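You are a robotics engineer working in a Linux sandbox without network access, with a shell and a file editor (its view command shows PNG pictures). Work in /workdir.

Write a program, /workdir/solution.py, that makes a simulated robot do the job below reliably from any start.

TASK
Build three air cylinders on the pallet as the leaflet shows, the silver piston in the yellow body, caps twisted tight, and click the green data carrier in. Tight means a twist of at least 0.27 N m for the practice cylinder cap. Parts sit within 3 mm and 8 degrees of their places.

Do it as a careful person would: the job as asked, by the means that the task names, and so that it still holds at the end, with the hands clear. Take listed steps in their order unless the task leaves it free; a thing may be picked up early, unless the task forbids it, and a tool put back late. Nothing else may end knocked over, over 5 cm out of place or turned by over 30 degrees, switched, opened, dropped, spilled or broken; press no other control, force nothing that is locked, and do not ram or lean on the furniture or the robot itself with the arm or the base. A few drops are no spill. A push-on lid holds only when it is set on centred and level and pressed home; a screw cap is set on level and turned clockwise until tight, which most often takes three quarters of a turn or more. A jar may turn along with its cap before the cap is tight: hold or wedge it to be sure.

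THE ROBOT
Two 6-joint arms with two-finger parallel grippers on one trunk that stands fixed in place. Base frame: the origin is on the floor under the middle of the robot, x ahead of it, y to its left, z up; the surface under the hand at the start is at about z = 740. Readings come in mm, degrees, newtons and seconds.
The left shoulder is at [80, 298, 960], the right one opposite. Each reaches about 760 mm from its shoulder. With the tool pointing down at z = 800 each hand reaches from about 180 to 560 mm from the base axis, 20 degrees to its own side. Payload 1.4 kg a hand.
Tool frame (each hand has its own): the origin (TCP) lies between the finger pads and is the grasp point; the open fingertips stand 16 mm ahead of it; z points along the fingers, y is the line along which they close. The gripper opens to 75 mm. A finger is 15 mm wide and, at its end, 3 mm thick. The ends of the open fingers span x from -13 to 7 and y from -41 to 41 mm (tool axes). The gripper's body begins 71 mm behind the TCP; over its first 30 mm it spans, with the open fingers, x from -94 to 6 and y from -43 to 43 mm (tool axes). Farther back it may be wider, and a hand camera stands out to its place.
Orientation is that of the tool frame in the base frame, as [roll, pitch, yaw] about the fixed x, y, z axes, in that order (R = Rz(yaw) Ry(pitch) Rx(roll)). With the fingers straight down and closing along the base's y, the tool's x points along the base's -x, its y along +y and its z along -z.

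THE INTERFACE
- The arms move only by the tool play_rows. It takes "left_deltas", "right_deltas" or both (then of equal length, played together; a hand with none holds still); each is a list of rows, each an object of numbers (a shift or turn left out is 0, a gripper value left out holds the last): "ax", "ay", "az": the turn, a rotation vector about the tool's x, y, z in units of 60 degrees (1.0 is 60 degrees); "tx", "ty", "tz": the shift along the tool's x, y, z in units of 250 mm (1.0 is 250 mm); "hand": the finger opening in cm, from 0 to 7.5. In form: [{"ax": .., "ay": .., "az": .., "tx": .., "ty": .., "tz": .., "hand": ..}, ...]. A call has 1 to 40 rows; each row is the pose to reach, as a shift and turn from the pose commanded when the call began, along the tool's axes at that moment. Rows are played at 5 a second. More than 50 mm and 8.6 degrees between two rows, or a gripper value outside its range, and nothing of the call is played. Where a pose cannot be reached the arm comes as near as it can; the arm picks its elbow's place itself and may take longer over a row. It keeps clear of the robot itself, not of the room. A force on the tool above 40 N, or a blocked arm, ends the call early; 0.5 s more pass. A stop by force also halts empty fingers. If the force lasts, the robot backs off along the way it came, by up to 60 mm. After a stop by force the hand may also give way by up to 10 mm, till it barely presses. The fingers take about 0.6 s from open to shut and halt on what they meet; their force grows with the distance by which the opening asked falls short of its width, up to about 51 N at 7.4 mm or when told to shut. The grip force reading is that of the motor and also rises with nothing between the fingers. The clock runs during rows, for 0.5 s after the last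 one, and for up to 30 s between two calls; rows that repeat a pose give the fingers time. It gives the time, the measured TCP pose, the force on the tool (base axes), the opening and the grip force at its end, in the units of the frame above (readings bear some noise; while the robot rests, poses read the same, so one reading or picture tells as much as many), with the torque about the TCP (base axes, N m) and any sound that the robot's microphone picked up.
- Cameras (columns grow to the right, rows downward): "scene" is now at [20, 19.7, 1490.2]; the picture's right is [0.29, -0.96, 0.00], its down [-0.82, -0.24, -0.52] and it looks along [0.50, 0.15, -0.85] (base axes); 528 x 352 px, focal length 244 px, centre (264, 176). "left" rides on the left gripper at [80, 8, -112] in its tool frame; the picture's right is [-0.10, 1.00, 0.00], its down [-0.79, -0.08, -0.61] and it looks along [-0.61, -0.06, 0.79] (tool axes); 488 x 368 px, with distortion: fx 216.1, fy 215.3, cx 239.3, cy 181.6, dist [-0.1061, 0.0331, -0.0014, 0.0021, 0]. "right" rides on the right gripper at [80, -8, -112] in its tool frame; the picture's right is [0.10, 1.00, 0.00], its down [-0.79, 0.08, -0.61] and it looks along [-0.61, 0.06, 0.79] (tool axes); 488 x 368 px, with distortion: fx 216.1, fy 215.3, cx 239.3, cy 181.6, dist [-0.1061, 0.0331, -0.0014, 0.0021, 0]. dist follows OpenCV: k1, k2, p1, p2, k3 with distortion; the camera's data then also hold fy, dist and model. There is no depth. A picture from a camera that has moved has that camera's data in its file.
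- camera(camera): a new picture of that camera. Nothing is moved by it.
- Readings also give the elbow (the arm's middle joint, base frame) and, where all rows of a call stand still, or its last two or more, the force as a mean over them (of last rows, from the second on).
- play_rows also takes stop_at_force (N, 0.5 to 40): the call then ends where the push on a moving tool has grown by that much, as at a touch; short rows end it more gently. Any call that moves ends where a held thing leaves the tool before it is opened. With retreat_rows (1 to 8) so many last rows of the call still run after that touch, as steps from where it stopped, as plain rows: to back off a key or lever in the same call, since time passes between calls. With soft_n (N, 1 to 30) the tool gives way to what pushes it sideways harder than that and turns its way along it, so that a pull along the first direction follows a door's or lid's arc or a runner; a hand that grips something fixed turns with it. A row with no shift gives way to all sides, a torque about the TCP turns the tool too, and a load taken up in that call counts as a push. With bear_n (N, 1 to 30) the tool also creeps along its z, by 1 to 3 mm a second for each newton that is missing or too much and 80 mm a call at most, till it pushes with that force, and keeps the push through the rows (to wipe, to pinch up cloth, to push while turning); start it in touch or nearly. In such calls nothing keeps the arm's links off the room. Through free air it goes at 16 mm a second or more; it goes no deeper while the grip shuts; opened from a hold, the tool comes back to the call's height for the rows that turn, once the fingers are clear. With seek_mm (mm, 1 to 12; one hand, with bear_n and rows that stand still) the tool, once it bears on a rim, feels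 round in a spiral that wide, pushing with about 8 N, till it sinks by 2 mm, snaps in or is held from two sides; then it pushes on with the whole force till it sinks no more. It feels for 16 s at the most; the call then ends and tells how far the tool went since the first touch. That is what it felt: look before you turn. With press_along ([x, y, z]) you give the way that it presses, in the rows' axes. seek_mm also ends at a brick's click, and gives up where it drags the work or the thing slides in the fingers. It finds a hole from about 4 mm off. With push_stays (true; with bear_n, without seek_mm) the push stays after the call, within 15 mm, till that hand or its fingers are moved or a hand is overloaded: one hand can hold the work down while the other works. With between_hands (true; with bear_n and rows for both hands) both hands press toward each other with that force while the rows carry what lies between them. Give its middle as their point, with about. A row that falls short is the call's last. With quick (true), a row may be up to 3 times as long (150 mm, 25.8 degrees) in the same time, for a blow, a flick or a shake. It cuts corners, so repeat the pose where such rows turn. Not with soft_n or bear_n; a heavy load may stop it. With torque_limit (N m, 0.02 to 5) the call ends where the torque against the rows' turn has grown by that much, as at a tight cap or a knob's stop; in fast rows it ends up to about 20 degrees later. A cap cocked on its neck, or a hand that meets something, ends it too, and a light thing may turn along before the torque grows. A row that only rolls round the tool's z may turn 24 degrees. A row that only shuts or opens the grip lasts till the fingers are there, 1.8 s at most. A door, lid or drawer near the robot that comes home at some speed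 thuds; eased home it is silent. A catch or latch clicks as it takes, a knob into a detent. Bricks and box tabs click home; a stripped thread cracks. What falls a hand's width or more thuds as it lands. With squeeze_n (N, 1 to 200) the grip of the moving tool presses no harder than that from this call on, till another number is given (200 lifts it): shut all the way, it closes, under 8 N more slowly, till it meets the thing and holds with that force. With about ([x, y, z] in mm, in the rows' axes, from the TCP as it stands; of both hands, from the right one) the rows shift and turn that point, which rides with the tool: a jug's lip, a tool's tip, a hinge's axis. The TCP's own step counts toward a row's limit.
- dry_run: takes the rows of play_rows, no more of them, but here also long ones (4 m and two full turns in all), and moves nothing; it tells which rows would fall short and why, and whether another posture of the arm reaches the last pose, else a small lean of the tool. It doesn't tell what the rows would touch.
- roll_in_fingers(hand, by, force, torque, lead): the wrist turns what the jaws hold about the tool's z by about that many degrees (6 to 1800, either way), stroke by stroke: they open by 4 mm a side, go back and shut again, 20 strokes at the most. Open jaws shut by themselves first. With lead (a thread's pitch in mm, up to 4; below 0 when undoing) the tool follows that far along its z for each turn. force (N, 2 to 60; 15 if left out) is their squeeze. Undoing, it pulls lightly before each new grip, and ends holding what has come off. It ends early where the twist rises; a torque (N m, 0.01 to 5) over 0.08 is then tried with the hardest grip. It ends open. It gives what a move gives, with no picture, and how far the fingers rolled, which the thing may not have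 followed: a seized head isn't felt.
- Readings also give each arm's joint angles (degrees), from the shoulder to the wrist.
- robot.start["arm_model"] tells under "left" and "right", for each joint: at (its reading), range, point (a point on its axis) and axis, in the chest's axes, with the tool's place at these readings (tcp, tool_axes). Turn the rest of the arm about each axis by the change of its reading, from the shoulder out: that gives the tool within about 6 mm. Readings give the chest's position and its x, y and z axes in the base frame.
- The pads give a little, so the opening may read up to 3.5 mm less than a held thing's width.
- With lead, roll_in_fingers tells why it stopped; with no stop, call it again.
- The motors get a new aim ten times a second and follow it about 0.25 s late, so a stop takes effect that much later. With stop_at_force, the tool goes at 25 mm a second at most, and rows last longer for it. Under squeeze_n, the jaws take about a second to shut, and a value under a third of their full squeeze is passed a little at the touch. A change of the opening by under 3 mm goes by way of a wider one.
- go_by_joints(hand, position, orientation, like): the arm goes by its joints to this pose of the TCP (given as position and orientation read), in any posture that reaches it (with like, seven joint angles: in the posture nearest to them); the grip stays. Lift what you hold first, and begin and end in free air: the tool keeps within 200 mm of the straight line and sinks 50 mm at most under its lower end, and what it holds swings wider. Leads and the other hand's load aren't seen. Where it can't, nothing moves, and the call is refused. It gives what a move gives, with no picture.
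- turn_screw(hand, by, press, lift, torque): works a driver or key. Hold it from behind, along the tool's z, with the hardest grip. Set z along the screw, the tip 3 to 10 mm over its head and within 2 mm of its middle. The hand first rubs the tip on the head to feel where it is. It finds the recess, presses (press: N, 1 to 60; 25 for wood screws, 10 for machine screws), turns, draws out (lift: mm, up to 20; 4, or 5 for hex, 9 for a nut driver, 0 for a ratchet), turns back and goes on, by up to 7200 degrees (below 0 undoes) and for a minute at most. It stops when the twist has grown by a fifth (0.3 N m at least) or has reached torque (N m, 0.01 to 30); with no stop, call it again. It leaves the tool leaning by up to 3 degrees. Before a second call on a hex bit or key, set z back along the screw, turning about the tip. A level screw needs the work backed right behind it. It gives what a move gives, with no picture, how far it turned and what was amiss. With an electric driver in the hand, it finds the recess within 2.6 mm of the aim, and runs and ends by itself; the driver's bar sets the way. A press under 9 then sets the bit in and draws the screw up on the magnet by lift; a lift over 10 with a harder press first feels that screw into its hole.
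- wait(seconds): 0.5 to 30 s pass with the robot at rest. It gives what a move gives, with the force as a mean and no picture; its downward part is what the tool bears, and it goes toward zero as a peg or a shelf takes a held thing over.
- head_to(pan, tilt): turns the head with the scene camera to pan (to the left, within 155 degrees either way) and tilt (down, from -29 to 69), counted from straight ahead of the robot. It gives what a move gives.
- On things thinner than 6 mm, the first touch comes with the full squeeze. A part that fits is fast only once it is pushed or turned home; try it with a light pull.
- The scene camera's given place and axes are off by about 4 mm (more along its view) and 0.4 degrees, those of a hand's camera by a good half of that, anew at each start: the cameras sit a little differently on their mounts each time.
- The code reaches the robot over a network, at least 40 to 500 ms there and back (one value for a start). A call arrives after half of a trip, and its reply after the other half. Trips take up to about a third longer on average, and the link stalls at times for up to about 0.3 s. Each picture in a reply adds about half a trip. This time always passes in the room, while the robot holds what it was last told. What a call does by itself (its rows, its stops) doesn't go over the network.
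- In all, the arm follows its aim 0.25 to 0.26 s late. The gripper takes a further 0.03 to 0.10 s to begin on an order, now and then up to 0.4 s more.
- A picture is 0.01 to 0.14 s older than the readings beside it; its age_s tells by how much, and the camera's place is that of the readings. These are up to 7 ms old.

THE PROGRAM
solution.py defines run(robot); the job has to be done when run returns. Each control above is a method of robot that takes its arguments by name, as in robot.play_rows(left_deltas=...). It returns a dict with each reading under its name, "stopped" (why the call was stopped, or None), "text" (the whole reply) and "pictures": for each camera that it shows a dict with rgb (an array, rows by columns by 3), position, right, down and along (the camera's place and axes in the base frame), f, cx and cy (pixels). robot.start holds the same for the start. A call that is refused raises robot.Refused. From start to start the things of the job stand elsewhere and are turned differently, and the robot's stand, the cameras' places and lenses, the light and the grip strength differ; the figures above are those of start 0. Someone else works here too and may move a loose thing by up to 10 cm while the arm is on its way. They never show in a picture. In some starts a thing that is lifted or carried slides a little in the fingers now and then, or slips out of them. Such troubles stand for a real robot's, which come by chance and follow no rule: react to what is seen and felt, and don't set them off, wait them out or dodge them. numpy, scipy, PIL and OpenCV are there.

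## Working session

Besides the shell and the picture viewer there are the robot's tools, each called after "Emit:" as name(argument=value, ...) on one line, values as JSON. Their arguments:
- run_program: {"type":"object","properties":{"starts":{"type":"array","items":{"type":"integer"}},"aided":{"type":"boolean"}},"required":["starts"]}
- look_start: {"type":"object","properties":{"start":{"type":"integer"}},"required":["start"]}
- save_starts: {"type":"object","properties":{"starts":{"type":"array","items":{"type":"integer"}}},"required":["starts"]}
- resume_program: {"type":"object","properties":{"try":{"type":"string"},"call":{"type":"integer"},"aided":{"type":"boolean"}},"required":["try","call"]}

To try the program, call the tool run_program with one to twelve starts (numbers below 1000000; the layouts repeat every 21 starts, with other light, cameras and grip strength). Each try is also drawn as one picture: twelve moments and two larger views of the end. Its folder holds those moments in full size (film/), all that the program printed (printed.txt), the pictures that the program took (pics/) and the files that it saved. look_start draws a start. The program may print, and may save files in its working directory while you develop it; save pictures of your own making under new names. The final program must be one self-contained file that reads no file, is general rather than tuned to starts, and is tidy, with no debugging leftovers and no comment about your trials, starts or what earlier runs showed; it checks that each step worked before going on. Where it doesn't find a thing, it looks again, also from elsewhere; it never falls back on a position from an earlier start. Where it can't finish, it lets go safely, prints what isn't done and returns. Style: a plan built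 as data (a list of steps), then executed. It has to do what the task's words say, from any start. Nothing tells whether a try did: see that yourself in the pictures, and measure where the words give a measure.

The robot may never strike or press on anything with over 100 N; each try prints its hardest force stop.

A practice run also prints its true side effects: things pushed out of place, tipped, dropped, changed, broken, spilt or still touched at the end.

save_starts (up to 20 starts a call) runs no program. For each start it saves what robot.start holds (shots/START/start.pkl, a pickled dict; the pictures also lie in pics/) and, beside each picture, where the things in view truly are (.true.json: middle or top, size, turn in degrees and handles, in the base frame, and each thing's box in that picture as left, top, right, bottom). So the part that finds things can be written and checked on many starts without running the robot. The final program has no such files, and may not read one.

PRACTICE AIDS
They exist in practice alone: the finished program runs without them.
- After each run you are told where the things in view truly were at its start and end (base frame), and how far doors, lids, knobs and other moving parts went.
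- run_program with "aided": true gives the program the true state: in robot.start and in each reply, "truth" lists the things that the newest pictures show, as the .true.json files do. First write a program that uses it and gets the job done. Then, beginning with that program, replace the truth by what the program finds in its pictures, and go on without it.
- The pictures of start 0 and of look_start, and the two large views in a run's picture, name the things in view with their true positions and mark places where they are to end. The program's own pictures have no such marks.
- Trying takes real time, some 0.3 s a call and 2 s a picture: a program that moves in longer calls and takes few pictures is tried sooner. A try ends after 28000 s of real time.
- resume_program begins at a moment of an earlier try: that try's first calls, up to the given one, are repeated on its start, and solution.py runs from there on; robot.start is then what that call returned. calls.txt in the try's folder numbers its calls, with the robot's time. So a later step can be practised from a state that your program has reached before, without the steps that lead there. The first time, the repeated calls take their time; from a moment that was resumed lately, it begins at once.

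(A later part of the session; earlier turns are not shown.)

```bash
cd /workdir; cat src/a_base.py src/b_arm.py
```

```text
"""Builds three air cylinders on the pallet and clicks the data carrier in.

Lengths are in mm and angles in radians unless a name says otherwise. One Gaussian belief holds
the errors of both arms and of the cameras together with the pose of every thing; each picture
sharpens it by fitting the things' edges. The job itself is the list PLAN at the end of the file.
"""
from dataclasses import dataclass, field

import cv2
import numpy as np
from scipy.spatial.transform import Rotation

DEG = np.pi / 180
UP = np.array([0.0, 0.0, 1.0])
TABLE = 740.0


class Trouble(Exception):
    """A step did not work out."""


# ---------------------------------------------------------------- geometry

def rot(vector):
    return Rotation.from_rotvec(vector).as_matrix()


def turn_of(matrix):
    return Rotation.from_matrix(matrix).as_rotvec()


def norm(v):
    return np.linalg.norm(v, axis=-1)


def unit(v):
    v = np.asarray(v, float)
    return v / (norm(v)[..., None] + 1e-12)


def wrap(angle):
    return (angle + np.pi) % (2 * np.pi) - np.pi


def lean_of(axis):
    """The angle between an axis and the vertical."""
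    return np.arccos(np.clip(axis[2], -1, 1))


def turn_between(a, b):
    """The shortest rotation that takes direction a to direction b."""
    cross = np.cross(a, b)
    return rot(unit(cross) * np.arctan2(norm(cross), a @ b))


def tool_axes(yaw, tilt):
    """Fingers down and closing across the heading yaw; tilt swings their tips along it."""
    return rot(UP * yaw) @ rot([0, -tilt, 0]) @ np.diag([-1.0, 1.0, -1.0])


def carried(twists, arm):
    """Twists (6 x n: shift, turn) taken about a point that lies arm away."""
    return np.vstack([twists[:3] + np.cross(twists[3:].T, arm).T, twists[3:]])


def turned(axes, twists):
    return np.vstack([axes @ twists[:3], axes @ twists[3:]])


class Belief:
    """A Gaussian over named blocks of unknowns."""

    def __init__(self):
        self.mean, self.cov, self.place = np.zeros(0), np.zeros((0, 0)), {}

    def __getitem__(self, key):
        return self.mean[self.place[key]]

    def put(self, key, mean, sigma):
        """Starts a block afresh; sigma is a list of deviations or a covariance."""
        if key not in self.place:
            self.place[key] = slice(len(self.mean), len(self.mean) + len(mean))
            self.mean, self.cov = np.pad(self.mean, (0, len(mean))), np.pad(self.cov, (0, len(mean)))
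        self.fade(key, 0.0, sigma)
        self.mean[self.place[key]] = mean

    def fade(self, key, keep, sigma):
        """Lets a block forget: keep is the share of it that stays."""
        at = self.place[key]
        self.mean[at] *= keep
        self.cov[at] *= keep
        self.cov[:, at] *= keep
        self.loosen(key, sigma, 1 - keep ** 2)

    def loosen(self, key, sigma, share=1.0):
        at, sigma = self.place[key], np.asarray(sigma, float)
        self.cov[at, at] += share * (sigma if sigma.ndim == 2 else np.diag(sigma ** 2))

    def derive(self, key, mean, slopes):
        """Makes a block a linear function of what is believed now."""
        at, cross = self.place[key], slopes @ self.cov
        own = cross @ slopes.T
        self.cov[at], self.cov[:, at] = cross, cross.T
        self.cov[at, at] = own
        self.mean[at] = mean

    def slopes(self, parts):
        """One matrix over all unknowns from the matrices of single blocks."""
        matrix = np.zeros((len(next(iter(parts.values()))), len(self.mean)))
        for key, part in parts.items():
            matrix[:, self.place[key]] += part
        return matrix

    def spread(self, slopes):
        return slopes @ self.cov @ slopes.T

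    def learn(self, slopes, miss, noise):
        """Takes in that slopes @ (truth - mean) was measured as miss, with covariance noise."""
        gain = self.cov @ slopes.T @ np.linalg.inv(self.spread(slopes) + noise)
        self.mean += gain @ miss
        self.cov -= gain @ slopes @ self.cov
        self.cov = (self.cov + self.cov.T) / 2


# ---------------------------------------------------------------- the arms

JOINTS = [0, 1, 3, 4, 5, 6]
MIDDLE = np.array([0, 40, 80, 60, 90, 0]) * DEG
FRICTION = np.array([[0.40, 1.55, 0.60, 1.15, 1.0, 0.85], [0.40, 1.85, 1.20, 1.15, 1.0, 0.85]]) * DEG
STIFFNESS = np.array([80, 80, 80, 10, 10, 10]) * 1000.0
PLAY = 0.12 * DEG
# How the true joint angles differ from their readings: offset, scale, sag and wind-up.
JOINT_ERROR = np.array([[0, 0, 0, 0, 0, 0], [0, 0, 0, 0, 0, 0], [0, 0, 0, 0.4, 0.2, 0],
                        [-0.14, -0.04, -0.02, -0.03, -0.11, -0.06]])
JOINT_DOUBT = np.array([[1.5, 1.2, 1.5, 1.8, 1.8, 2.0], [1.4, 1.2, 0.8, 0.7, 0.6, 0.3], [0, 0.1, 0.1, 0.4, 0.3, 0],
                        [0.03] * 6])
# Errors of the build: the mounting's shift and lean, link lengths, skew of the axes.
BUILD_DOUBT = np.r_[6, 6, 3, 0.9 * DEG, 0.9 * DEG, [2.5] * 3, [1.5] * 3, [0.2 * DEG] * 10]
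WOBBLE = np.r_[np.array([0.05, 0.06, 0.08, 0.08, 0.08, 0.08]) * DEG, 0.6, 0.6, 0.6]
MOUNT_DOUBT = np.r_[2.3, 2.0, 2.3, [0.25 * DEG] * 3]


class Arm:
    """One arm: its kinematics, what is believed of its errors, and moves that allow for friction."""

    def __init__(self, robot, belief, name):
        self.robot, self.belief, self.name = robot, belief, name
        self.side = 1 if name == "left" else -1
        model, chest = robot.start["arm_model"][name], np.array(robot.start["chest position"])
        self.zero = np.array(model["at"])[JOINTS] * DEG
        self.limits = np.array(model["range"])[JOINTS] * DEG
        self.points, self.axes = np.array(model["point"])[JOINTS] + chest, unit(np.array(model["axis"])[JOINTS])
        self.tool = np.array(model["tcp"]) + chest, rot(turn_of(np.array(model["tool_axes"]).T))
        belief.put((name, "joints"), JOINT_ERROR.ravel(), JOINT_DOUBT.ravel())
        for key, doubt in (("build", BUILD_DOUBT), ("wobble", WOBBLE), ("mount", MOUNT_DOUBT)):
            belief.put((name, key), 0 * doubt, doubt)
        self.q, self.slack, self.lag = self.zero, np.zeros(6), FRICTION.copy()
        self.take(robot.start)
        self.aim, self.opening, self.held = self.q, self.width, None
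        place, axes = self.chain(self.q)[:2]
        eye, sight = camera_pose(robot.start["pictures"][name])
        self.mount = axes.T @ (eye - place), axes.T @ sight

    # -- kinematics

    def chain(self, q):
        """The tool's place and axes, and each joint's point and axis, at joint angles q."""
        turns = rot(self.axes * (q - self.zero)[:, None])
        axes, shift, points, directions = np.eye(3), np.zeros(3), [], []
        for point, axis, turn in zip(self.points, self.axes, turns):
            points.append(axes @ point + shift)
            directions.append(axes @ axis)
            axes, shift = axes @ turn, shift + axes @ (point - turn @ point)
        return axes @ self.tool[0] + shift, axes @ self.tool[1], np.array(points), np.array(directions)

    def jacobian(self, q):
        place, axes, points, directions = self.chain(q)
        return place, axes, np.vstack([np.cross(directions, place - points).T, directions.T])

    def solve(self, place, axes, seed=None):
        """Joint angles for a pose of the model's tool, and whether they reach it."""
        q = self.facing(place) if seed is None else seed
        weight = np.r_[1, 1, 1, 200, 200, 200]
        for _ in range(30):
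            at, now, slopes = self.jacobian(q)
            miss, slopes = np.r_[place - at, turn_of(axes @ now.T)] * weight, slopes * weight[:, None]
            if norm(miss) < 0.02:
                break
            step = np.linalg.solve(slopes.T @ slopes + 9 * np.eye(6), slopes.T @ miss)
            q = np.clip(q + step * min(1, 0.4 / abs(step).max()), *self.limits.T)
        return q, norm(miss) < 0.5

    def heading(self, place):
        """The direction from the shoulder to a place."""
        return np.arctan2(*(place[:2] - self.points[0, :2])[::-1])

    def facing(self, place):
        return MIDDLE + np.r_[self.heading(place) * self.axes[0, 2], np.zeros(5)]

    def true_pose(self, q=None, with_slopes=False):
        """Where the tool is believed truly to be at readings q, and how that hangs on the belief."""
        here = q is None
        q = self.q if here else q
        place, _, points, directions = self.chain(q)
        masses = [1.2, 0.9, 0.4, 0.4, 0.8]
        centres = [points[1:3].mean(0), points[2:4].mean(0), points[3], points[4], 0.6 * points[5] + 0.4 * place]
        borne = np.array([[1, 1, 1, 1, 1]] * 2 + [[0, 1, 1, 1, 1], [0, 0, 0, 1, 1]] + [[0, 0, 0, 0, 1]] * 2) * masses
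        weight = (np.cross(borne @ centres - borne.sum(1)[:, None] * points, -9.81e-3 * UP) * directions).sum(1)
        causes = np.array([np.ones(6), q - MIDDLE, weight, here * (self.aim - q) / DEG]) * DEG
        wobble, joints = self.belief[self.name, "wobble"], self.belief[self.name, "joints"].reshape(4, 6)
        error = (causes * joints).sum(0) + wobble[:6]
        error[0] -= here * PLAY * self.slack[0]
        place, axes, points, directions = self.chain(q + error)
        shifts = np.vstack([np.eye(3), unit(np.diff(points, axis=0)[1:4]), directions[4],
                            np.cross(directions[4], directions[3]), np.cross(directions[4], directions[5])])
        across = unit(np.cross(directions[1:], np.diff(points, axis=0)))
        skews = np.vstack([np.eye(3)[:2], across, np.cross(across, directions[1:])])
        pivots = np.vstack([points[[0, 0]], points[1:], points[1:]])
        shifts, skews = np.hstack([shifts, 0 * shifts]), np.hstack([np.cross(skews, place - pivots), skews])
        build = np.vstack([shifts[:3], skews[:2], shifts[3:], skews[2:]]).T
        twist = build @ self.belief[self.name, "build"]
        pose = place + twist[:3] + wobble[6:], rot(twist[3:]) @ axes
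        if not with_slopes:
            return pose
        moves = np.vstack([np.cross(directions, place - points).T, directions.T])
        return pose + (self.belief.slopes({(self.name, "joints"): np.hstack([moves * cause for cause in causes]),
                                           (self.name, "build"): build,
                                           (self.name, "wobble"): np.hstack([moves, np.eye(6, 3)])}),)

    def joints_for(self, place, axes, seed=None):
        """The readings at which the tool truly has this pose, and whether the arm reaches it."""
        q = self.solve(place, axes, seed)[0] if seed is None else seed
        for _ in range(3):
            (true_place, true_axes), (model_place, model_axes) = self.true_pose(q), self.chain(q)[:2]
            q, reached = self.solve(place - true_place + model_place, axes @ true_axes.T @ model_axes, q)
        return q, reached

    # -- readings

    def moved_to(self, q):
        step = q - self.q
        self.slack = np.clip(self.slack + step / PLAY, -1, 1)
        self.belief.fade((self.name, "wobble"), np.exp(-np.sqrt(norm(step) / 2)), WOBBLE)
        self.q = q

    def take(self, reply):
        axes = Rotation.from_euler("xyz", reply[self.name + "_orientation"], degrees=True).as_matrix()
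        seed = np.array(reply[self.name + "_joint angles"])[JOINTS] * DEG
        self.moved_to(self.solve(np.array(reply[self.name + "_position"]), axes, seed)[0])
        self.width = reply[self.name + "_gripper_width"]
        self.force = np.array(reply[self.name + "_contact_force"])
        self.reply = reply

    def take_camera(self, picture):
        eye, sight = camera_pose(picture)
        axes = sight @ self.mount[1].T
        self.moved_to(self.solve(eye - axes @ self.mount[0], axes, self.q)[0])

    # -- moving

    def rows(self, aims):
        """The commanded joint angles aims with their poses, filled in so that no step is too long."""
        poses = [self.chain(self.aim)[:2] + (self.aim,)]
        for aim in aims:
            count, longest = 0, 1.0
            while longest >= 1:
                count = int(count * longest) + 1
                steps = [self.chain(q)[:2] + (q,) for q in np.linspace(poses[-1][2], aim, count + 1)]
                longest = max(max(norm(b[0] - a[0]) / 48, norm(turn_of(b[1] @ a[1].T)) / (8.3 * DEG))
                              for a, b in zip(steps, steps[1:]))
            poses += steps[1:]
        return poses[1:]

    def play(self, aims, opening=None, **options):
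        """Commands a series of joint angles. The reply tells whether the call was stopped."""
        poses = self.rows([np.clip(aim, *self.limits.T) for aim in aims])
        self.opening = self.opening if opening is None else opening
        for first in range(0, len(poses), 40):
            origin, frame = self.chain(self.aim)[:2]
            rows = [dict(zip(("tx", "ty", "tz", "ax", "ay", "az"),
                             np.r_[frame.T @ (place - origin) / 250, turn_of(frame.T @ axes) / (60 * DEG)].tolist()))
                    for place, axes, _ in poses[first:first + 40]]
            if opening is not None:
                rows = [dict(row, hand=float(opening) / 10) for row in rows]
            reply = self.robot.play_rows(**{self.name + "_deltas": rows}, **options)
            self.aim = poses[first:first + 40][-1][2]
            self.take(reply)
            if reply["stopped"]:
                self.aim = self.q
                break
        return reply

    def pulling(self, direction):
        """How far the command must lead each joint to move it in the given direction, or to rest it."""
        return (self.lag[0] - self.lag[1]) / 2 + direction * self.lag.mean(0)

    def follow(self, path, opening=None, load=None, extra=0.0, **options):
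        """Moves through a series of readings, leading each joint by its friction (and by extra) and pressing
        with load, a force and a torque. Moves through free air teach the friction."""
        turning, way, aims = self.q, np.zeros(6), []
        for last, q in zip([self.q] + path, path):
            before, way = way, np.where(abs(q - last) > 1e-5, np.sign(q - last), way)
            turning = np.where(way == before, turning, last)
            bearing = 0 if load is None else load @ self.jacobian(q)[2] / STIFFNESS
            aims.append(q + self.pulling(way) + way * extra + bearing)
        reply = self.play(aims + aims[-1:], opening, **options)
        if load is None and not reply["stopped"]:
            moved = way * (self.q - turning) > 0.1 * DEG
            for row, sign in enumerate((1, -1)):
                seen = np.clip(sign * (self.aim - self.q), FRICTION[row] * 0.3, FRICTION[row] * 1.7 + 0.2 * DEG)
                self.lag[row] += 0.25 * (moved & (way == sign)) * (seen - self.lag[row])
        return reply

    def line(self, place, axes, step=30.0):
        """Readings along the straight way from the tool's true pose to another."""
        origin, frame = self.true_pose(self.q)
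        turn = turn_of(axes @ frame.T)
        count = int(max(norm(place - origin) / step, norm(turn) / (6 * DEG))) + 1
        path = [self.q]
        for share in np.arange(1, count + 1) / count:
            path.append(self.joints_for(origin + (place - origin) * share, rot(turn * share) @ frame, path[-1])[0])
        return path[1:]

    def go(self, place, axes, opening=None, step=30.0):
        return self.follow(self.line(place, axes, step), opening)

    def fine_step(self, point, by, joints):
        """The step of some joints that shifts a point of the tool. The elbow sticks and slips most, so it rests."""
        slopes = carried(self.jacobian(self.q)[2], self.chain(self.q)[1] @ point)[:3]
        step = np.zeros(6)
        step[[1, 3, 4]] = np.linalg.solve(slopes[:, [1, 3, 4]], by)
        return step * (abs(step) > 0.06 * DEG) * np.isin(np.arange(6), joints)

    def dip(self, point):
        """The step of the shoulder alone that lowers a point of the tool by 1 mm, and the point's shift."""
        slope = carried(self.jacobian(self.q)[2], self.chain(self.q)[1] @ point)[:3, 1]
        return -np.eye(6)[1] / slope[2], -slope / slope[2]

    def sink(self, point, depth, pace=3.0, **options):
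        """Lowers a point of the tool by a short way, slowly, along the shoulder's arc."""
        step, count = self.dip(point)[0] * depth, int(abs(depth) / pace) + 1
        return self.follow([self.q + step * share for share in np.arange(1, count + 1) / count], **options)

    def at(self, point):
        place, axes = self.true_pose()
        return place + axes @ point

    def trim(self, point, target, above=0.0, across=0.5, height=1.5):
        """Brings a point of the tool to where sinking by above takes it to a target close by.
        Returns how far it would then miss it sideways, and how far it is above."""
        extra = np.zeros(6)
        for attempt in range(16):
            slant, miss, ease = self.dip(point)[1], target - self.at(point), 1 + attempt / 15
            aside = miss + slant * miss[2]
            if attempt < 10 and abs(miss[2] + above) > height * ease:
                step = self.fine_step(point, miss - slant * above, (1, 3, 4))
            elif attempt < 15 and norm(aside) > across * ease:
                step = self.fine_step(point, aside, (3, 4))
            else:
                self.tries = attempt
                return norm(aside), -miss[2]
            before = self.q
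            self.follow([self.q + step], extra=extra)
            extra = (extra + 0.15 * DEG) * (step != 0) * (abs(self.q - before) < 0.05 * DEG)

    def jump(self, q):
        """Goes by the joints, which also makes the command known."""
        place, axes = self.chain(q)[:2]
        self.aim = q
        self.take(self.robot.go_by_joints(hand=self.name, position=place.tolist(),
                                          orientation=Rotation.from_matrix(axes).as_euler("xyz", degrees=True).tolist()))

    def grip(self, opening, squeeze=200):
        """Sets the fingers and gives them time."""
        return self.play([self.aim] * 2, opening, squeeze_n=squeeze)
```

```bash
cd /workdir; cat src/c_view.py src/d_things.py
```

```text
# ---------------------------------------------------------------- pictures

GREY = np.ones(3) / 3
EITHER = np.zeros(3)
FIT_DOUBT = np.r_[0.25, 0.25, 0.5, [0.2 * DEG] * 3]
# A finger as x, thickness and z in the tool's axes.
FINGER = np.array([(6, 0, 17), (-6, 0, 17), (6, 3, 17), (-6, 3, 17), (9, 4, -5), (-20, 4, -5), (11, 15, -40),
                   (-45, 15, -40), (12, 0, -66), (-62, 0, -62), (12, 22, -64), (-62, 22, -62)], float)


def camera_pose(picture):
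    return np.array(picture["position"], float), rot(turn_of(np.array([picture[k] for k in ("right", "down", "along")]).T))


def sample(image, pixels):
    """The image's values at pixel places of any shape."""
    flat = pixels.reshape(-1, 2).astype(np.float32)
    flat = np.pad(flat, ((0, -len(flat) % 512), (0, 0))).reshape(-1, 512, 2)
    values = cv2.remap(image, flat, None, cv2.INTER_LINEAR, borderMode=cv2.BORDER_REPLICATE)
    return values.reshape((-1,) + image.shape[2:])[:pixels.size // 2].reshape(pixels.shape[:-1] + image.shape[2:])


class View:
    """A picture with its camera, which is the scene's or rides on an arm."""

    def __init__(self, picture, belief, arm=None):
        self.rgb, self.belief, self.arm = np.asarray(picture["rgb"]), belief, arm
        self.given = camera_pose(picture)
        self.focal = np.array([picture["f"], picture.get("fy", picture["f"])])
        self.centre, self.dist = np.array([picture["cx"], picture["cy"]]), np.array(picture.get("dist", np.zeros(5)))
        self.hidden = np.ones(self.rgb.shape[:2], np.float32)
        self.hidden[3:-3, 3:-3] = 0
        if arm:
            self.hide_gripper()
        image = cv2.GaussianBlur(self.rgb.astype(np.float32), (0, 0), 0.7)
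        self.image = image / np.float32(self.table_colour(image))
        self.slopes = {}

    def table_colour(self, image):
        """The commonest pale grey of the picture, which stands for white."""
        pixels = image[self.hidden == 0][::7]
        pixels = pixels[(pixels.min(1) > 0.7 * pixels.max(1)) & (pixels.mean(1) > 45)]
        return np.median(pixels, axis=0) if len(pixels) > 50 else np.full(3, 128.0)

    def hide_gripper(self):
        mask = np.zeros(self.hidden.shape, np.uint8)
        eye, sight, _ = self.pose(self.arm)
        for side in (1, -1):
            pixels = self.pixels((FINGER * [1, side, 1] + [0, side * self.arm.width / 2, 0] - eye) @ sight)
            cv2.fillConvexPoly(mask, cv2.convexHull(np.int32(pixels.round())), 1)
        cv2.fillConvexPoly(mask, np.int32([(88, 240), (402, 240), (350, 368), (135, 368)]), 1)
        self.hidden = np.maximum(self.hidden, cv2.dilate(mask, np.ones((7, 7), np.uint8)))

    def pose(self, holder=None):
        """The camera's place, axes and their slopes: in the base frame, or in that of its own tool."""
        if self.arm is None:
            error = self.belief["scene"]
            return self.given[0] + error[:3], rot(error[3:]) @ self.given[1], self.belief.slopes({"scene": np.eye(6)})
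        error, slopes = self.belief[self.arm.name, "mount"], self.belief.slopes({(self.arm.name, "mount"): np.eye(6)})
        eye, sight = self.arm.mount[0] + error[:3], rot(error[3:]) @ self.arm.mount[1]
        if holder is self.arm:
            return eye, sight, slopes
        place, axes, tool_slopes = self.arm.true_pose(with_slopes=True)
        return place + axes @ eye, axes @ sight, carried(tool_slopes, axes @ eye) + turned(axes, slopes)

    def pixels(self, points):
        """Where points given in the camera's axes fall in the picture."""
        depth = np.maximum(points[..., 2], 1)
        x, y = np.clip(points[..., 0] / depth, -2, 2), np.clip(points[..., 1] / depth, -2, 2)
        k1, k2, p1, p2, k3 = self.dist
        r2 = x * x + y * y
        scale = 1 + r2 * (k1 + r2 * (k2 + r2 * k3))
        return self.centre + self.focal * np.stack([x * scale + 2 * p1 * x * y + p2 * (r2 + 2 * x * x),
                                                    y * scale + p1 * (r2 + 2 * y * y) + 2 * p2 * x * y], -1)

    def project(self, points):
        eye, sight, _ = self.pose()
        return self.pixels((np.asarray(points, float) - eye) @ sight)

    def ray(self, pixel):
        """The direction in which a pixel looks."""
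        point = np.r_[(pixel - self.centre) / self.focal, 1]
        for _ in range(8):
            point[:2] += (pixel - self.pixels(point)) / self.focal
        return self.pose()[1] @ unit(point)

    def relative(self, thing):
        """A thing's place and axes in the camera's axes, and their slopes."""
        own = thing.holder is not None and thing.holder is self.arm
        eye, sight, camera_slopes = self.pose(thing.holder if own else None)
        place, axes, slopes = thing.local_pose() if own else thing.pose(with_slopes=True)
        return (place - eye) @ sight, sight.T @ axes, turned(sight.T, slopes - carried(camera_slopes, place - eye))

    def gradient(self, blur):
        if blur not in self.slopes:
            image = cv2.GaussianBlur(self.image, (0, 0), blur)
            self.slopes[blur] = [cv2.Sobel(image, -1, *order) * (blur + 0.7) / 8 for order in ((1, 0), (0, 1))]
        return self.slopes[blur]


@dataclass
class Edges:
    """Points on a thing's edges, in its own axes. The picture's value along colour rises toward side."""
    points: np.ndarray
    tangents: np.ndarray
    sides: np.ndarray
    colours: np.ndarray

    @staticmethod
    def join(parts):
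        return Edges(*(np.vstack([getattr(part, key) for part in parts]) for key in Edges.__annotations__))

    def __getitem__(self, which):
        return Edges(*(getattr(self, key)[which] for key in Edges.__annotations__))

    def in_picture(self, view, place, axes):
        """The points' pixels, and the edges' directions and normals there."""
        pixels, ahead, aside = (view.pixels((self.points + 0.3 * way) @ axes.T + place)
                                for way in (0, self.tangents, self.sides))
        along = unit(ahead - pixels)
        normals = along[:, ::-1] * [-1, 1]
        return pixels, along, normals * np.where(((aside - pixels) * normals).sum(1) < 0, -1, 1)[:, None]


def ring(centre, radius, count, outward, colour):
    angles = np.arange(count) * 2 * np.pi / count
    out = np.c_[np.cos(angles), np.sin(angles), 0 * angles]
    return Edges(centre + radius * out, np.cross(UP, out), outward * out, np.tile(colour, (count, 1)))


def stroke(a, b, count, side, colour):
    a, b = np.array(a, float), np.array(b, float)
    return Edges(a + (b - a) * ((np.arange(count) + 0.5) / count)[:, None],
                 *(np.tile(v, (count, 1)) for v in (unit(b - a), unit(side), colour)))


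def strength(change, colours):
    """How strongly a change of colour speaks for an edge of the expected kind."""
    return np.where(colours.any(-1), (change * colours).sum(-1), norm(change) / np.sqrt(3))


def find_edges(view, edges, place, axes, reach):
    """For each point the nearest clear edge across it: its pixel, the normal and a weight."""
    pixels, along, normals = edges.in_picture(view, place, axes)
    steps = np.arange(-reach - 1, reach + 1.01, 0.5)
    grid = (pixels[:, None, None] + steps[:, None, None] * normals[:, None, None]
            + np.array([-1, 0, 1])[:, None] * along[:, None, None])
    values = sample(view.image, grid).mean(2)
    rise, steps = strength(values[:, 2:] - values[:, :-2], edges.colours[:, None]), steps[2:-2]
    before, here, after = rise[:, :-2], rise[:, 1:-1], rise[:, 2:]
    merit = (here >= before) * (here > after) * np.sqrt(np.maximum(here, 0)) * np.exp(-0.8 * (steps / reach) ** 2)
    best = np.arange(len(pixels)), merit.argmax(1)
    offset = steps[best[1]] + 0.25 * (before - after)[best] / np.minimum((before - 2 * here + after)[best], -1e-6)
    found = pixels + normals * np.where(merit[best] > 0, offset, 0)[:, None]
    return found, normals, np.clip((here[best] - 0.005) / 0.025, 0, 1) * (merit[best] > 0)


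def scatter(view, edges, place, axes, spread, count):
    """A few promising twists of a thing, picked from many that its spread allows."""
    edges = edges[::max(1, len(edges.points) // 90)]
    pixels, along, normals = edges.in_picture(view, place, axes)
    values, vectors = np.linalg.eigh(spread)
    root = vectors * np.sqrt(np.maximum(values, 0))
    effect = pixel_slopes(view, edges.points @ axes.T, place).reshape(-1, 6) @ root / np.sqrt(len(pixels))
    sizes = np.linalg.svd(effect, compute_uv=False)
    if sizes[0] < 1.0:
        return [np.zeros(6)]
    number = int(np.clip(30 * np.prod(np.maximum(sizes * 1.6, 1)), 200, 12000))
    draws = np.random.default_rng(0).normal(size=(number, 6)) * 1.3
    twists = draws @ root.T
    spots = view.pixels(np.einsum("kij,nj->kni", rot(twists[:, 3:]), edges.points @ axes.T) + place + twists[:, None, :3])
    dx, dy = (sample(image, spots) for image in view.gradient(1.0 if number < 3000 else 1.8))
    across = strength(dx * normals[:, :1] + dy * normals[:, 1:], edges.colours)
    lengthwise = norm(dx * along[:, :1] + dy * along[:, 1:]) / np.sqrt(3)
    merit = ((across - lengthwise) / (abs(across) + lengthwise + 0.02) * (1 - sample(view.hidden, spots))).mean(1)
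    merit -= 0.002 * (draws ** 2).sum(1)
    picks = []
    for _ in range(count):
        best = merit.argmax()
        picks.append(twists[best])
        merit[norm(spots - spots[best]).mean(1) < 3] = -9
    return picks


def pixel_slopes(view, arms, place):
    """How the pixels of points (arms from place, in the camera's axes) move with a twist about place."""
    base = view.pixels(arms + place)
    by_shift = np.stack([view.pixels(arms + place + 0.01 * step) - base for step in np.eye(3)], -1) / 0.01
    return np.concatenate([by_shift, np.cross(arms[:, None], by_shift)], -1)


@dataclass
class Match:
    """A thing fitted to a picture: the twist from where it was believed, and how good the fit is."""
    twist: np.ndarray
    information: np.ndarray
    pull: np.ndarray
    quality: float
    count: int
    surprise: float


def refine(view, edges, place, axes, spread, twist, reaches=(4, 3, 2, 2)):
    """Fits the edges to the picture, starting from a twist and held by the spread."""
    prior = np.linalg.inv(spread + np.diag([1e-4] * 3 + [1e-9] * 3))
    for reach in reaches:
        now = place + twist[:3], rot(twist[3:]) @ axes
        found, normals, weights = find_edges(view, edges, *now, reach)
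        seen = sample(view.hidden, found) < 0.1
        arms = edges.points @ now[1].T
        slopes = np.einsum("ni,nij->nj", normals, pixel_slopes(view, arms, now[0]))
        target = ((found - view.pixels(arms + now[0])) * normals).sum(1) + slopes @ twist
        for _ in range(4):
            miss = target - slopes @ twist
            trust = seen * weights / (1 + (miss / (0.3 * reach)) ** 2) / (0.5 + seen.sum() / 200)
            information, pull = slopes.T @ (slopes * trust[:, None]), slopes.T @ (trust * target)
            twist = np.linalg.solve(information + prior, pull)
    agreement = weights * np.exp(-0.5 * ((target - slopes @ twist) / 0.8) ** 2)
    return Match(twist, information, pull, agreement[seen].sum() / (seen.sum() + 3), seen.sum(), twist @ prior @ twist)


# ---------------------------------------------------------------- the things

@dataclass
class Plate:
    """A flat carrier with round pockets (x, y, radius) and pegs (x, y); its origin lies on the table."""
    half: tuple
    top: float
    pockets: list
    lip: float
    colour: np.ndarray = field(default_factory=lambda: EITHER)
    base: tuple = None
    label: tuple = None
    pegs: tuple = ()

    def edges(self, eye):
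        parts = [ring(np.array([x, y, self.lip]), r, int(10 + 1.1 * r), 1, GREY) for x, y, r in self.pockets]
        for out in np.array([(1.0, 0, 0), (-1, 0, 0), (0, 1, 0), (0, -1, 0)]):
            def side(half, height, toward, colour):
                middle, run = out * (*half, 0) + height * UP, np.cross(UP, out) * (half[0] - 11, half[1] - 11, 0)
                return stroke(middle - run, middle + run, int(norm(run) / 4), toward, colour)
            facing = eye @ out > abs(out[:2]) @ self.half + 15
            parts.append(side(self.half, self.top, -out, GREY if facing else self.colour))
            if facing and self.base:
                parts += [side(self.base, 3, -UP, GREY)]
        if self.label:
            x0, x1, y0, y1 = self.label
            corners = np.array([(x0, y0, self.top), (x1, y0, self.top), (x1, y1, self.top), (x0, y1, self.top)])
            for a, b in zip(corners, np.roll(corners, -1, 0)):
                gap = 1.5 * unit(b - a)
                parts.append(stroke(a + gap, b - gap, int(norm(b - a) / 4) + 1, np.cross(UP, b - a), GREY))
        return Edges.join(parts)

    def gap(self, points):
        """About how far points lie outside the shape."""
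        z = points[..., 2]
        gaps = [np.maximum((abs(points[..., :2]) - self.half).max(-1), z - self.top)]
        return np.min(gaps + [np.maximum(norm(points[..., :2] - peg) - PEG_RADIUS, z - PEG_TOP) for peg in self.pegs], axis=0)

    @property
    def hull(self):
        return np.array([np.r_[np.multiply(half, (x, y)), z] for x in (-1, 1) for y in (-1, 1)
                         for half, z in ((self.base or self.half, 0), (self.half, self.top))])


@dataclass
class Leaflet:
    """A folded card that stands on its foot line and leans back toward its y axis."""
    half: float = 210.0
    back: float = 134.0
    depth: float = 195.0
    top: float = 265.0
    lip: float = 0.0

    def edges(self, eye):
        corners = np.array([(-self.half, 0, 0), (self.half, 0, 0), (self.half, self.back, self.top), (-self.half, self.back, self.top)])
        return Edges.join([stroke(a, b, 50, corners.mean(0) - (a + b) / 2, GREY)
                           for a, b in zip(corners, np.roll(corners, -1, 0))])

    def gap(self, points):
        x, y, z = np.moveaxis(points, -1, 0)
        face = (z * self.back - y * self.top) / np.hypot(self.back, self.top)
        return np.max([abs(x) - self.half, face, y - self.depth, z - self.top], axis=0)

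    @property
    def hull(self):
        return np.array([(x, y, z) for x in (-self.half, self.half) for y, z in ((0, 0), (self.depth, 0), (self.back, self.top))])


@dataclass
class Round:
    """A part about its z axis. It fills tubes (inner radius, outer radius, foot, top); it shows the outlines of
    drums (radius, foot, top, colour) and marks (radius, height, outward, colour). The fingers take it where it
    is width across, with their tips at the height hold."""
    tubes: list
    drums: list
    marks: list
    width: float
    hold: float

    def edges(self, eye):
        parts = [ring(z * UP, r, int(12 + 1.3 * r), outward, colour) for r, z, outward, colour in self.marks]
        toward = unit(eye * [1, 1, 0])
        for r, foot, top, colour in self.drums:
            for z, sign in ((top, -1), (foot, 1))[:1 if foot is None else 2]:
                rim = ring(z * UP, r, int(14 + 1.5 * r), -1, colour)
                parts.append(rim[(eye[2] - z) * sign * ((rim.points - eye) * rim.sides).sum(1) > 0])
            foot = top / 2 if foot is None else foot
            near = r / max(norm(eye[:2]), r + 1)
            if top - foot > 6 and norm(eye[:2]) > 0.3 * abs(eye[2] - top) + r:
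                for sign in (1, -1):
                    out = toward * near + sign * np.cross(UP, toward) * np.sqrt(1 - near ** 2)
                    parts.append(stroke(r * out + (foot + 1) * UP, r * out + (top - 1) * UP, int((top - foot) / 3), -out, colour))
        edges = Edges.join(parts)
        rays = edges.points[:, None] + unit(eye - edges.points)[:, None] * np.arange(2.0, 60, 1.5)[:, None]
        return edges[(self.gap(rays) > -0.6).all(1)]

    def gap(self, points):
        r, z = norm(points[..., :2]), points[..., 2]
        return np.min([np.max([(inner or -99) - r, r - outer, foot - z, z - top], axis=0)
                       for inner, outer, foot, top in self.tubes], axis=0)

    @property
    def radius(self):
        return max(tube[1] for tube in self.tubes)

    @property
    def top(self):
        return max(tube[3] for tube in self.tubes)

    @property
    def hull(self):
        return np.vstack([ring(z * UP, outer, 12, 1, GREY).points for _, outer, *heights in self.tubes for z in heights])


class Fingers:
    """The outline of a hand's fingers, which shows how its camera sits."""

    def __init__(self, arm):
        self.holder, self.shape = arm, self

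    def local_pose(self):
        return np.zeros(3), np.eye(3), np.zeros((6, len(self.holder.belief.mean)))

    def edges(self, eye):
        lines = [((-7.4, 0, 13), (-41.1, 0, -37), 14, (-1, 0, 0.6)), ((7, 2.7, 12), (8, 3.7, 2), 4, (0, 1, 0)),
                 ((9, 4.2, -10), (10, 13.05, -36), 10, (0, 1, 0)), ((10, 16, -42), (11, 20.7, -58), 8, (0, 1, 0)),
                 ((4.5, 0.5, 17.6), (4.5, 2.5, 17.6), 2, (0.3, 0, 1))]
        gap = np.array([0, self.holder.width / 2, 0])
        return Edges.join([stroke((a + gap) * flip, (b + gap) * flip, count, side * flip, GREY)
                           for a, b, count, side in lines for flip in np.array([(1, 1, 1), (1, -1, 1)])])


class Thing:
    """A thing and its believed pose: in the base frame, or in that of the tool that holds it."""

    def __init__(self, belief, name):
        self.belief, self.name = belief, name
        self.holder, self.seat, self.axes, self.known = None, None, np.eye(3), False
        self.sightings, self.shine, self.coils = 0.0, 0.0, 0.0
        belief.put(self, np.zeros(6), np.zeros(6))

    @property
    def shape(self):
        return SHAPES[self.name]

    def put(self, place, axes, sigma):
        self.axes, self.known = axes, True
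        self.belief.put(self, np.r_[place, 0, 0, 0], sigma)

    def local_pose(self):
        values = self.belief[self]
        return values[:3].copy(), rot(values[3:]) @ self.axes, self.belief.slopes({self: np.eye(6)})

    def pose(self, with_slopes=False):
        if self.holder is None and not with_slopes:
            values = self.belief[self]
            return values[:3].copy(), rot(values[3:]) @ self.axes
        place, axes, slopes = self.local_pose()
        if self.holder:
            origin, frame, tool_slopes = self.holder.true_pose(with_slopes=True)
            slopes = turned(frame, slopes) + carried(tool_slopes, frame @ place)
            place, axes = origin + frame @ place, frame @ axes
        return (place, axes, slopes) if with_slopes else (place, axes)

    def hand_to(self, holder):
        """From now on the thing rides with this arm's tool, or stays in the room if that is None."""
        place, axes, slopes = self.pose(with_slopes=True)
        if holder:
            origin, frame, tool_slopes = holder.true_pose(with_slopes=True)
            slopes = turned(frame.T, slopes - carried(tool_slopes, place - origin))
            place, axes = (place - origin) @ frame, frame.T @ axes
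        self.holder, self.axes = holder, axes
        self.belief.derive(self, np.r_[place, 0, 0, 0], slopes)

    def middle(self):
        place, axes = self.pose()
        return place + axes[:, 2] * self.shape.top / 2

    def gap(self, points):
        place, axes = self.pose()
        return self.shape.gap((points - place) @ axes)


def body(colour, bore):
    return Round([(20, 24, 0, 30), (bore, 14.3, 0, 27), (0, 24, 0, 4)], [(23.8, 1.3, 30.2, colour)],
                 [(20.3, 30.2, 1, GREY), (14.3, 27, -1, GREY), (bore, 27, 1, GREY)], 47, 13)


def piston(colour, radius, foot, marks):
    return Round([(0, radius, 0, 4), (0, 4.5, 4, 27)], [(radius, foot, 4, colour), (4.4, None, 26, colour)], marks, 8.3, 15)


def cylinder(colour):
    """A body with its cap on."""
    return Round([(0, 24, 0, 35)], [(23.8, 1.3, 30.2, colour), (23.5, 31.5, 35.2, BLUE)], [(5.5, 35.3, 1, EITHER)], 47, 20)


RED, YELLOW, BLUE, GREEN = np.array([(1, -0.5, -0.5), (0.5, 0.5, -1), (-0.7, -0.2, 0.9), (-0.6, 1, -0.4)])
PEG_RADIUS, PEG_TOP = 14.0, 26.0
SHAPES = {
    "leaflet": Leaflet(),
    "pallet": Plate((106.6, 55.8), 27.4, [(x, 14.3, 25.45) for x in (-75, 0, 75)] + [(0, -38.3, 6.5)], 26.3,
                    base=(109.8, 59.6), label=(27.35, 74.15, -47.3, -33.4)),
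    "piston board": Plate((100.1, 80.1), 13.9, [(x, y, r) for x in (-76, 0, 76) for y, r in ((-50, 12.6), (0, 11.3))]
                          + [(0, 50, 6.7)], 13.5, GREY),
    "shell board": Plate((110, 79.9), 14.3, [(x, -42, 25.55) for x in (-76, 0, 76)], 13.7, pegs=[(x, 42) for x in (-76, 0, 76)]),
    "red body": body(RED, 12), "yellow body": body(YELLOW, 11), "white body": body(EITHER, 12),
    "red cylinder": cylinder(RED), "yellow cylinder": cylinder(YELLOW), "white cylinder": cylinder(EITHER),
    "black piston": piston(-GREY, 11, 0, []), "silver piston": piston(EITHER, 10, 3, [(2.35, 27.5, 1, GREY)]),
    "spring": Round([(0, 10, 0, 20)], [(9.8, 0, 19.7, EITHER)], [], 19, 11),
    "cap": Round([(5.5, 24, 8, 12), (15, 19.5, 0, 8)], [(23.5, 8.5, 12.2, BLUE)], [(5.5, 12.3, 1, EITHER)], 47, 5),
    "carrier": Round([(0, 9.5, 5.5, 20), (0, 6, 0, 5.5)], [(9.5, 5.4, 19.2, GREEN)],
                     [(6.3, 20, -1, GREY), (4.4, 20, 1, GREY)], 19, 10),
}


def visible_edges(view, thing, place, axes, others):
    """The thing's edges that nothing hides from the camera."""
    edges = thing.shape.edges(-place @ axes)
    if isinstance(thing, Fingers):
        return edges
    eye, sight, _ = view.pose()
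    points = (edges.points @ axes.T + place) @ sight.T + eye
    rays = points[:, None] + unit(eye - points)[:, None] * np.r_[3:30:3.0, 30:130:6.0][:, None]
    clear = np.ones(len(points), bool)
    for other in others:
        if other is not thing and other.known:
            clear &= (other.gap(rays) > (1.5 if isinstance(other.shape, Round) else 0.0)).all(1)
    return edges[clear]


def match(view, thing, others=()):
    """The best fit of a thing to the picture near where it is believed; None if too little shows."""
    place, axes, slopes = view.relative(thing)
    if place[2] < 20:
        return None
    spread = view.belief.spread(slopes)
    edges = visible_edges(view, thing, place, axes, others)
    if len(edges.points) < 12:
        return None
    fits = [refine(view, edges, place, axes, spread, twist) for twist in scatter(view, edges, place, axes, spread, 4)]
    best = max(fits, key=lambda fit: fit.quality * np.sqrt(fit.count) * (1 - 0.003 * fit.surprise))
    edges = visible_edges(view, thing, place + best.twist[:3], rot(best.twist[3:]) @ axes, others)
    if len(edges.points) < 12:
        return None
    best = refine(view, edges, place, axes, spread, best.twist, (2.5, 2))
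    return best if best.count >= 12 else None


def adopt(view, thing, fit):
    """Takes a fit into the belief."""
    belief, (place, axes, slopes) = view.belief, view.relative(thing)
    before, soften = belief.mean.copy(), np.linalg.inv(np.eye(6) + fit.information * FIT_DOUBT ** 2)
    information, pull = soften @ fit.information, soften @ fit.pull
    for _ in range(3 if norm(fit.twist[3:]) > DEG else 1):
        now, turn, slopes = view.relative(thing)
        linear = np.r_[now - place, turn_of(turn @ axes.T)] - slopes @ (belief.mean - before)
        blend = belief.cov @ slopes.T @ np.linalg.inv(np.eye(6) + information @ belief.spread(slopes))
        belief.mean = before + blend @ (pull - information @ linear)
    belief.cov -= blend @ information @ slopes @ belief.cov
    belief.cov = (belief.cov + belief.cov.T) / 2
```

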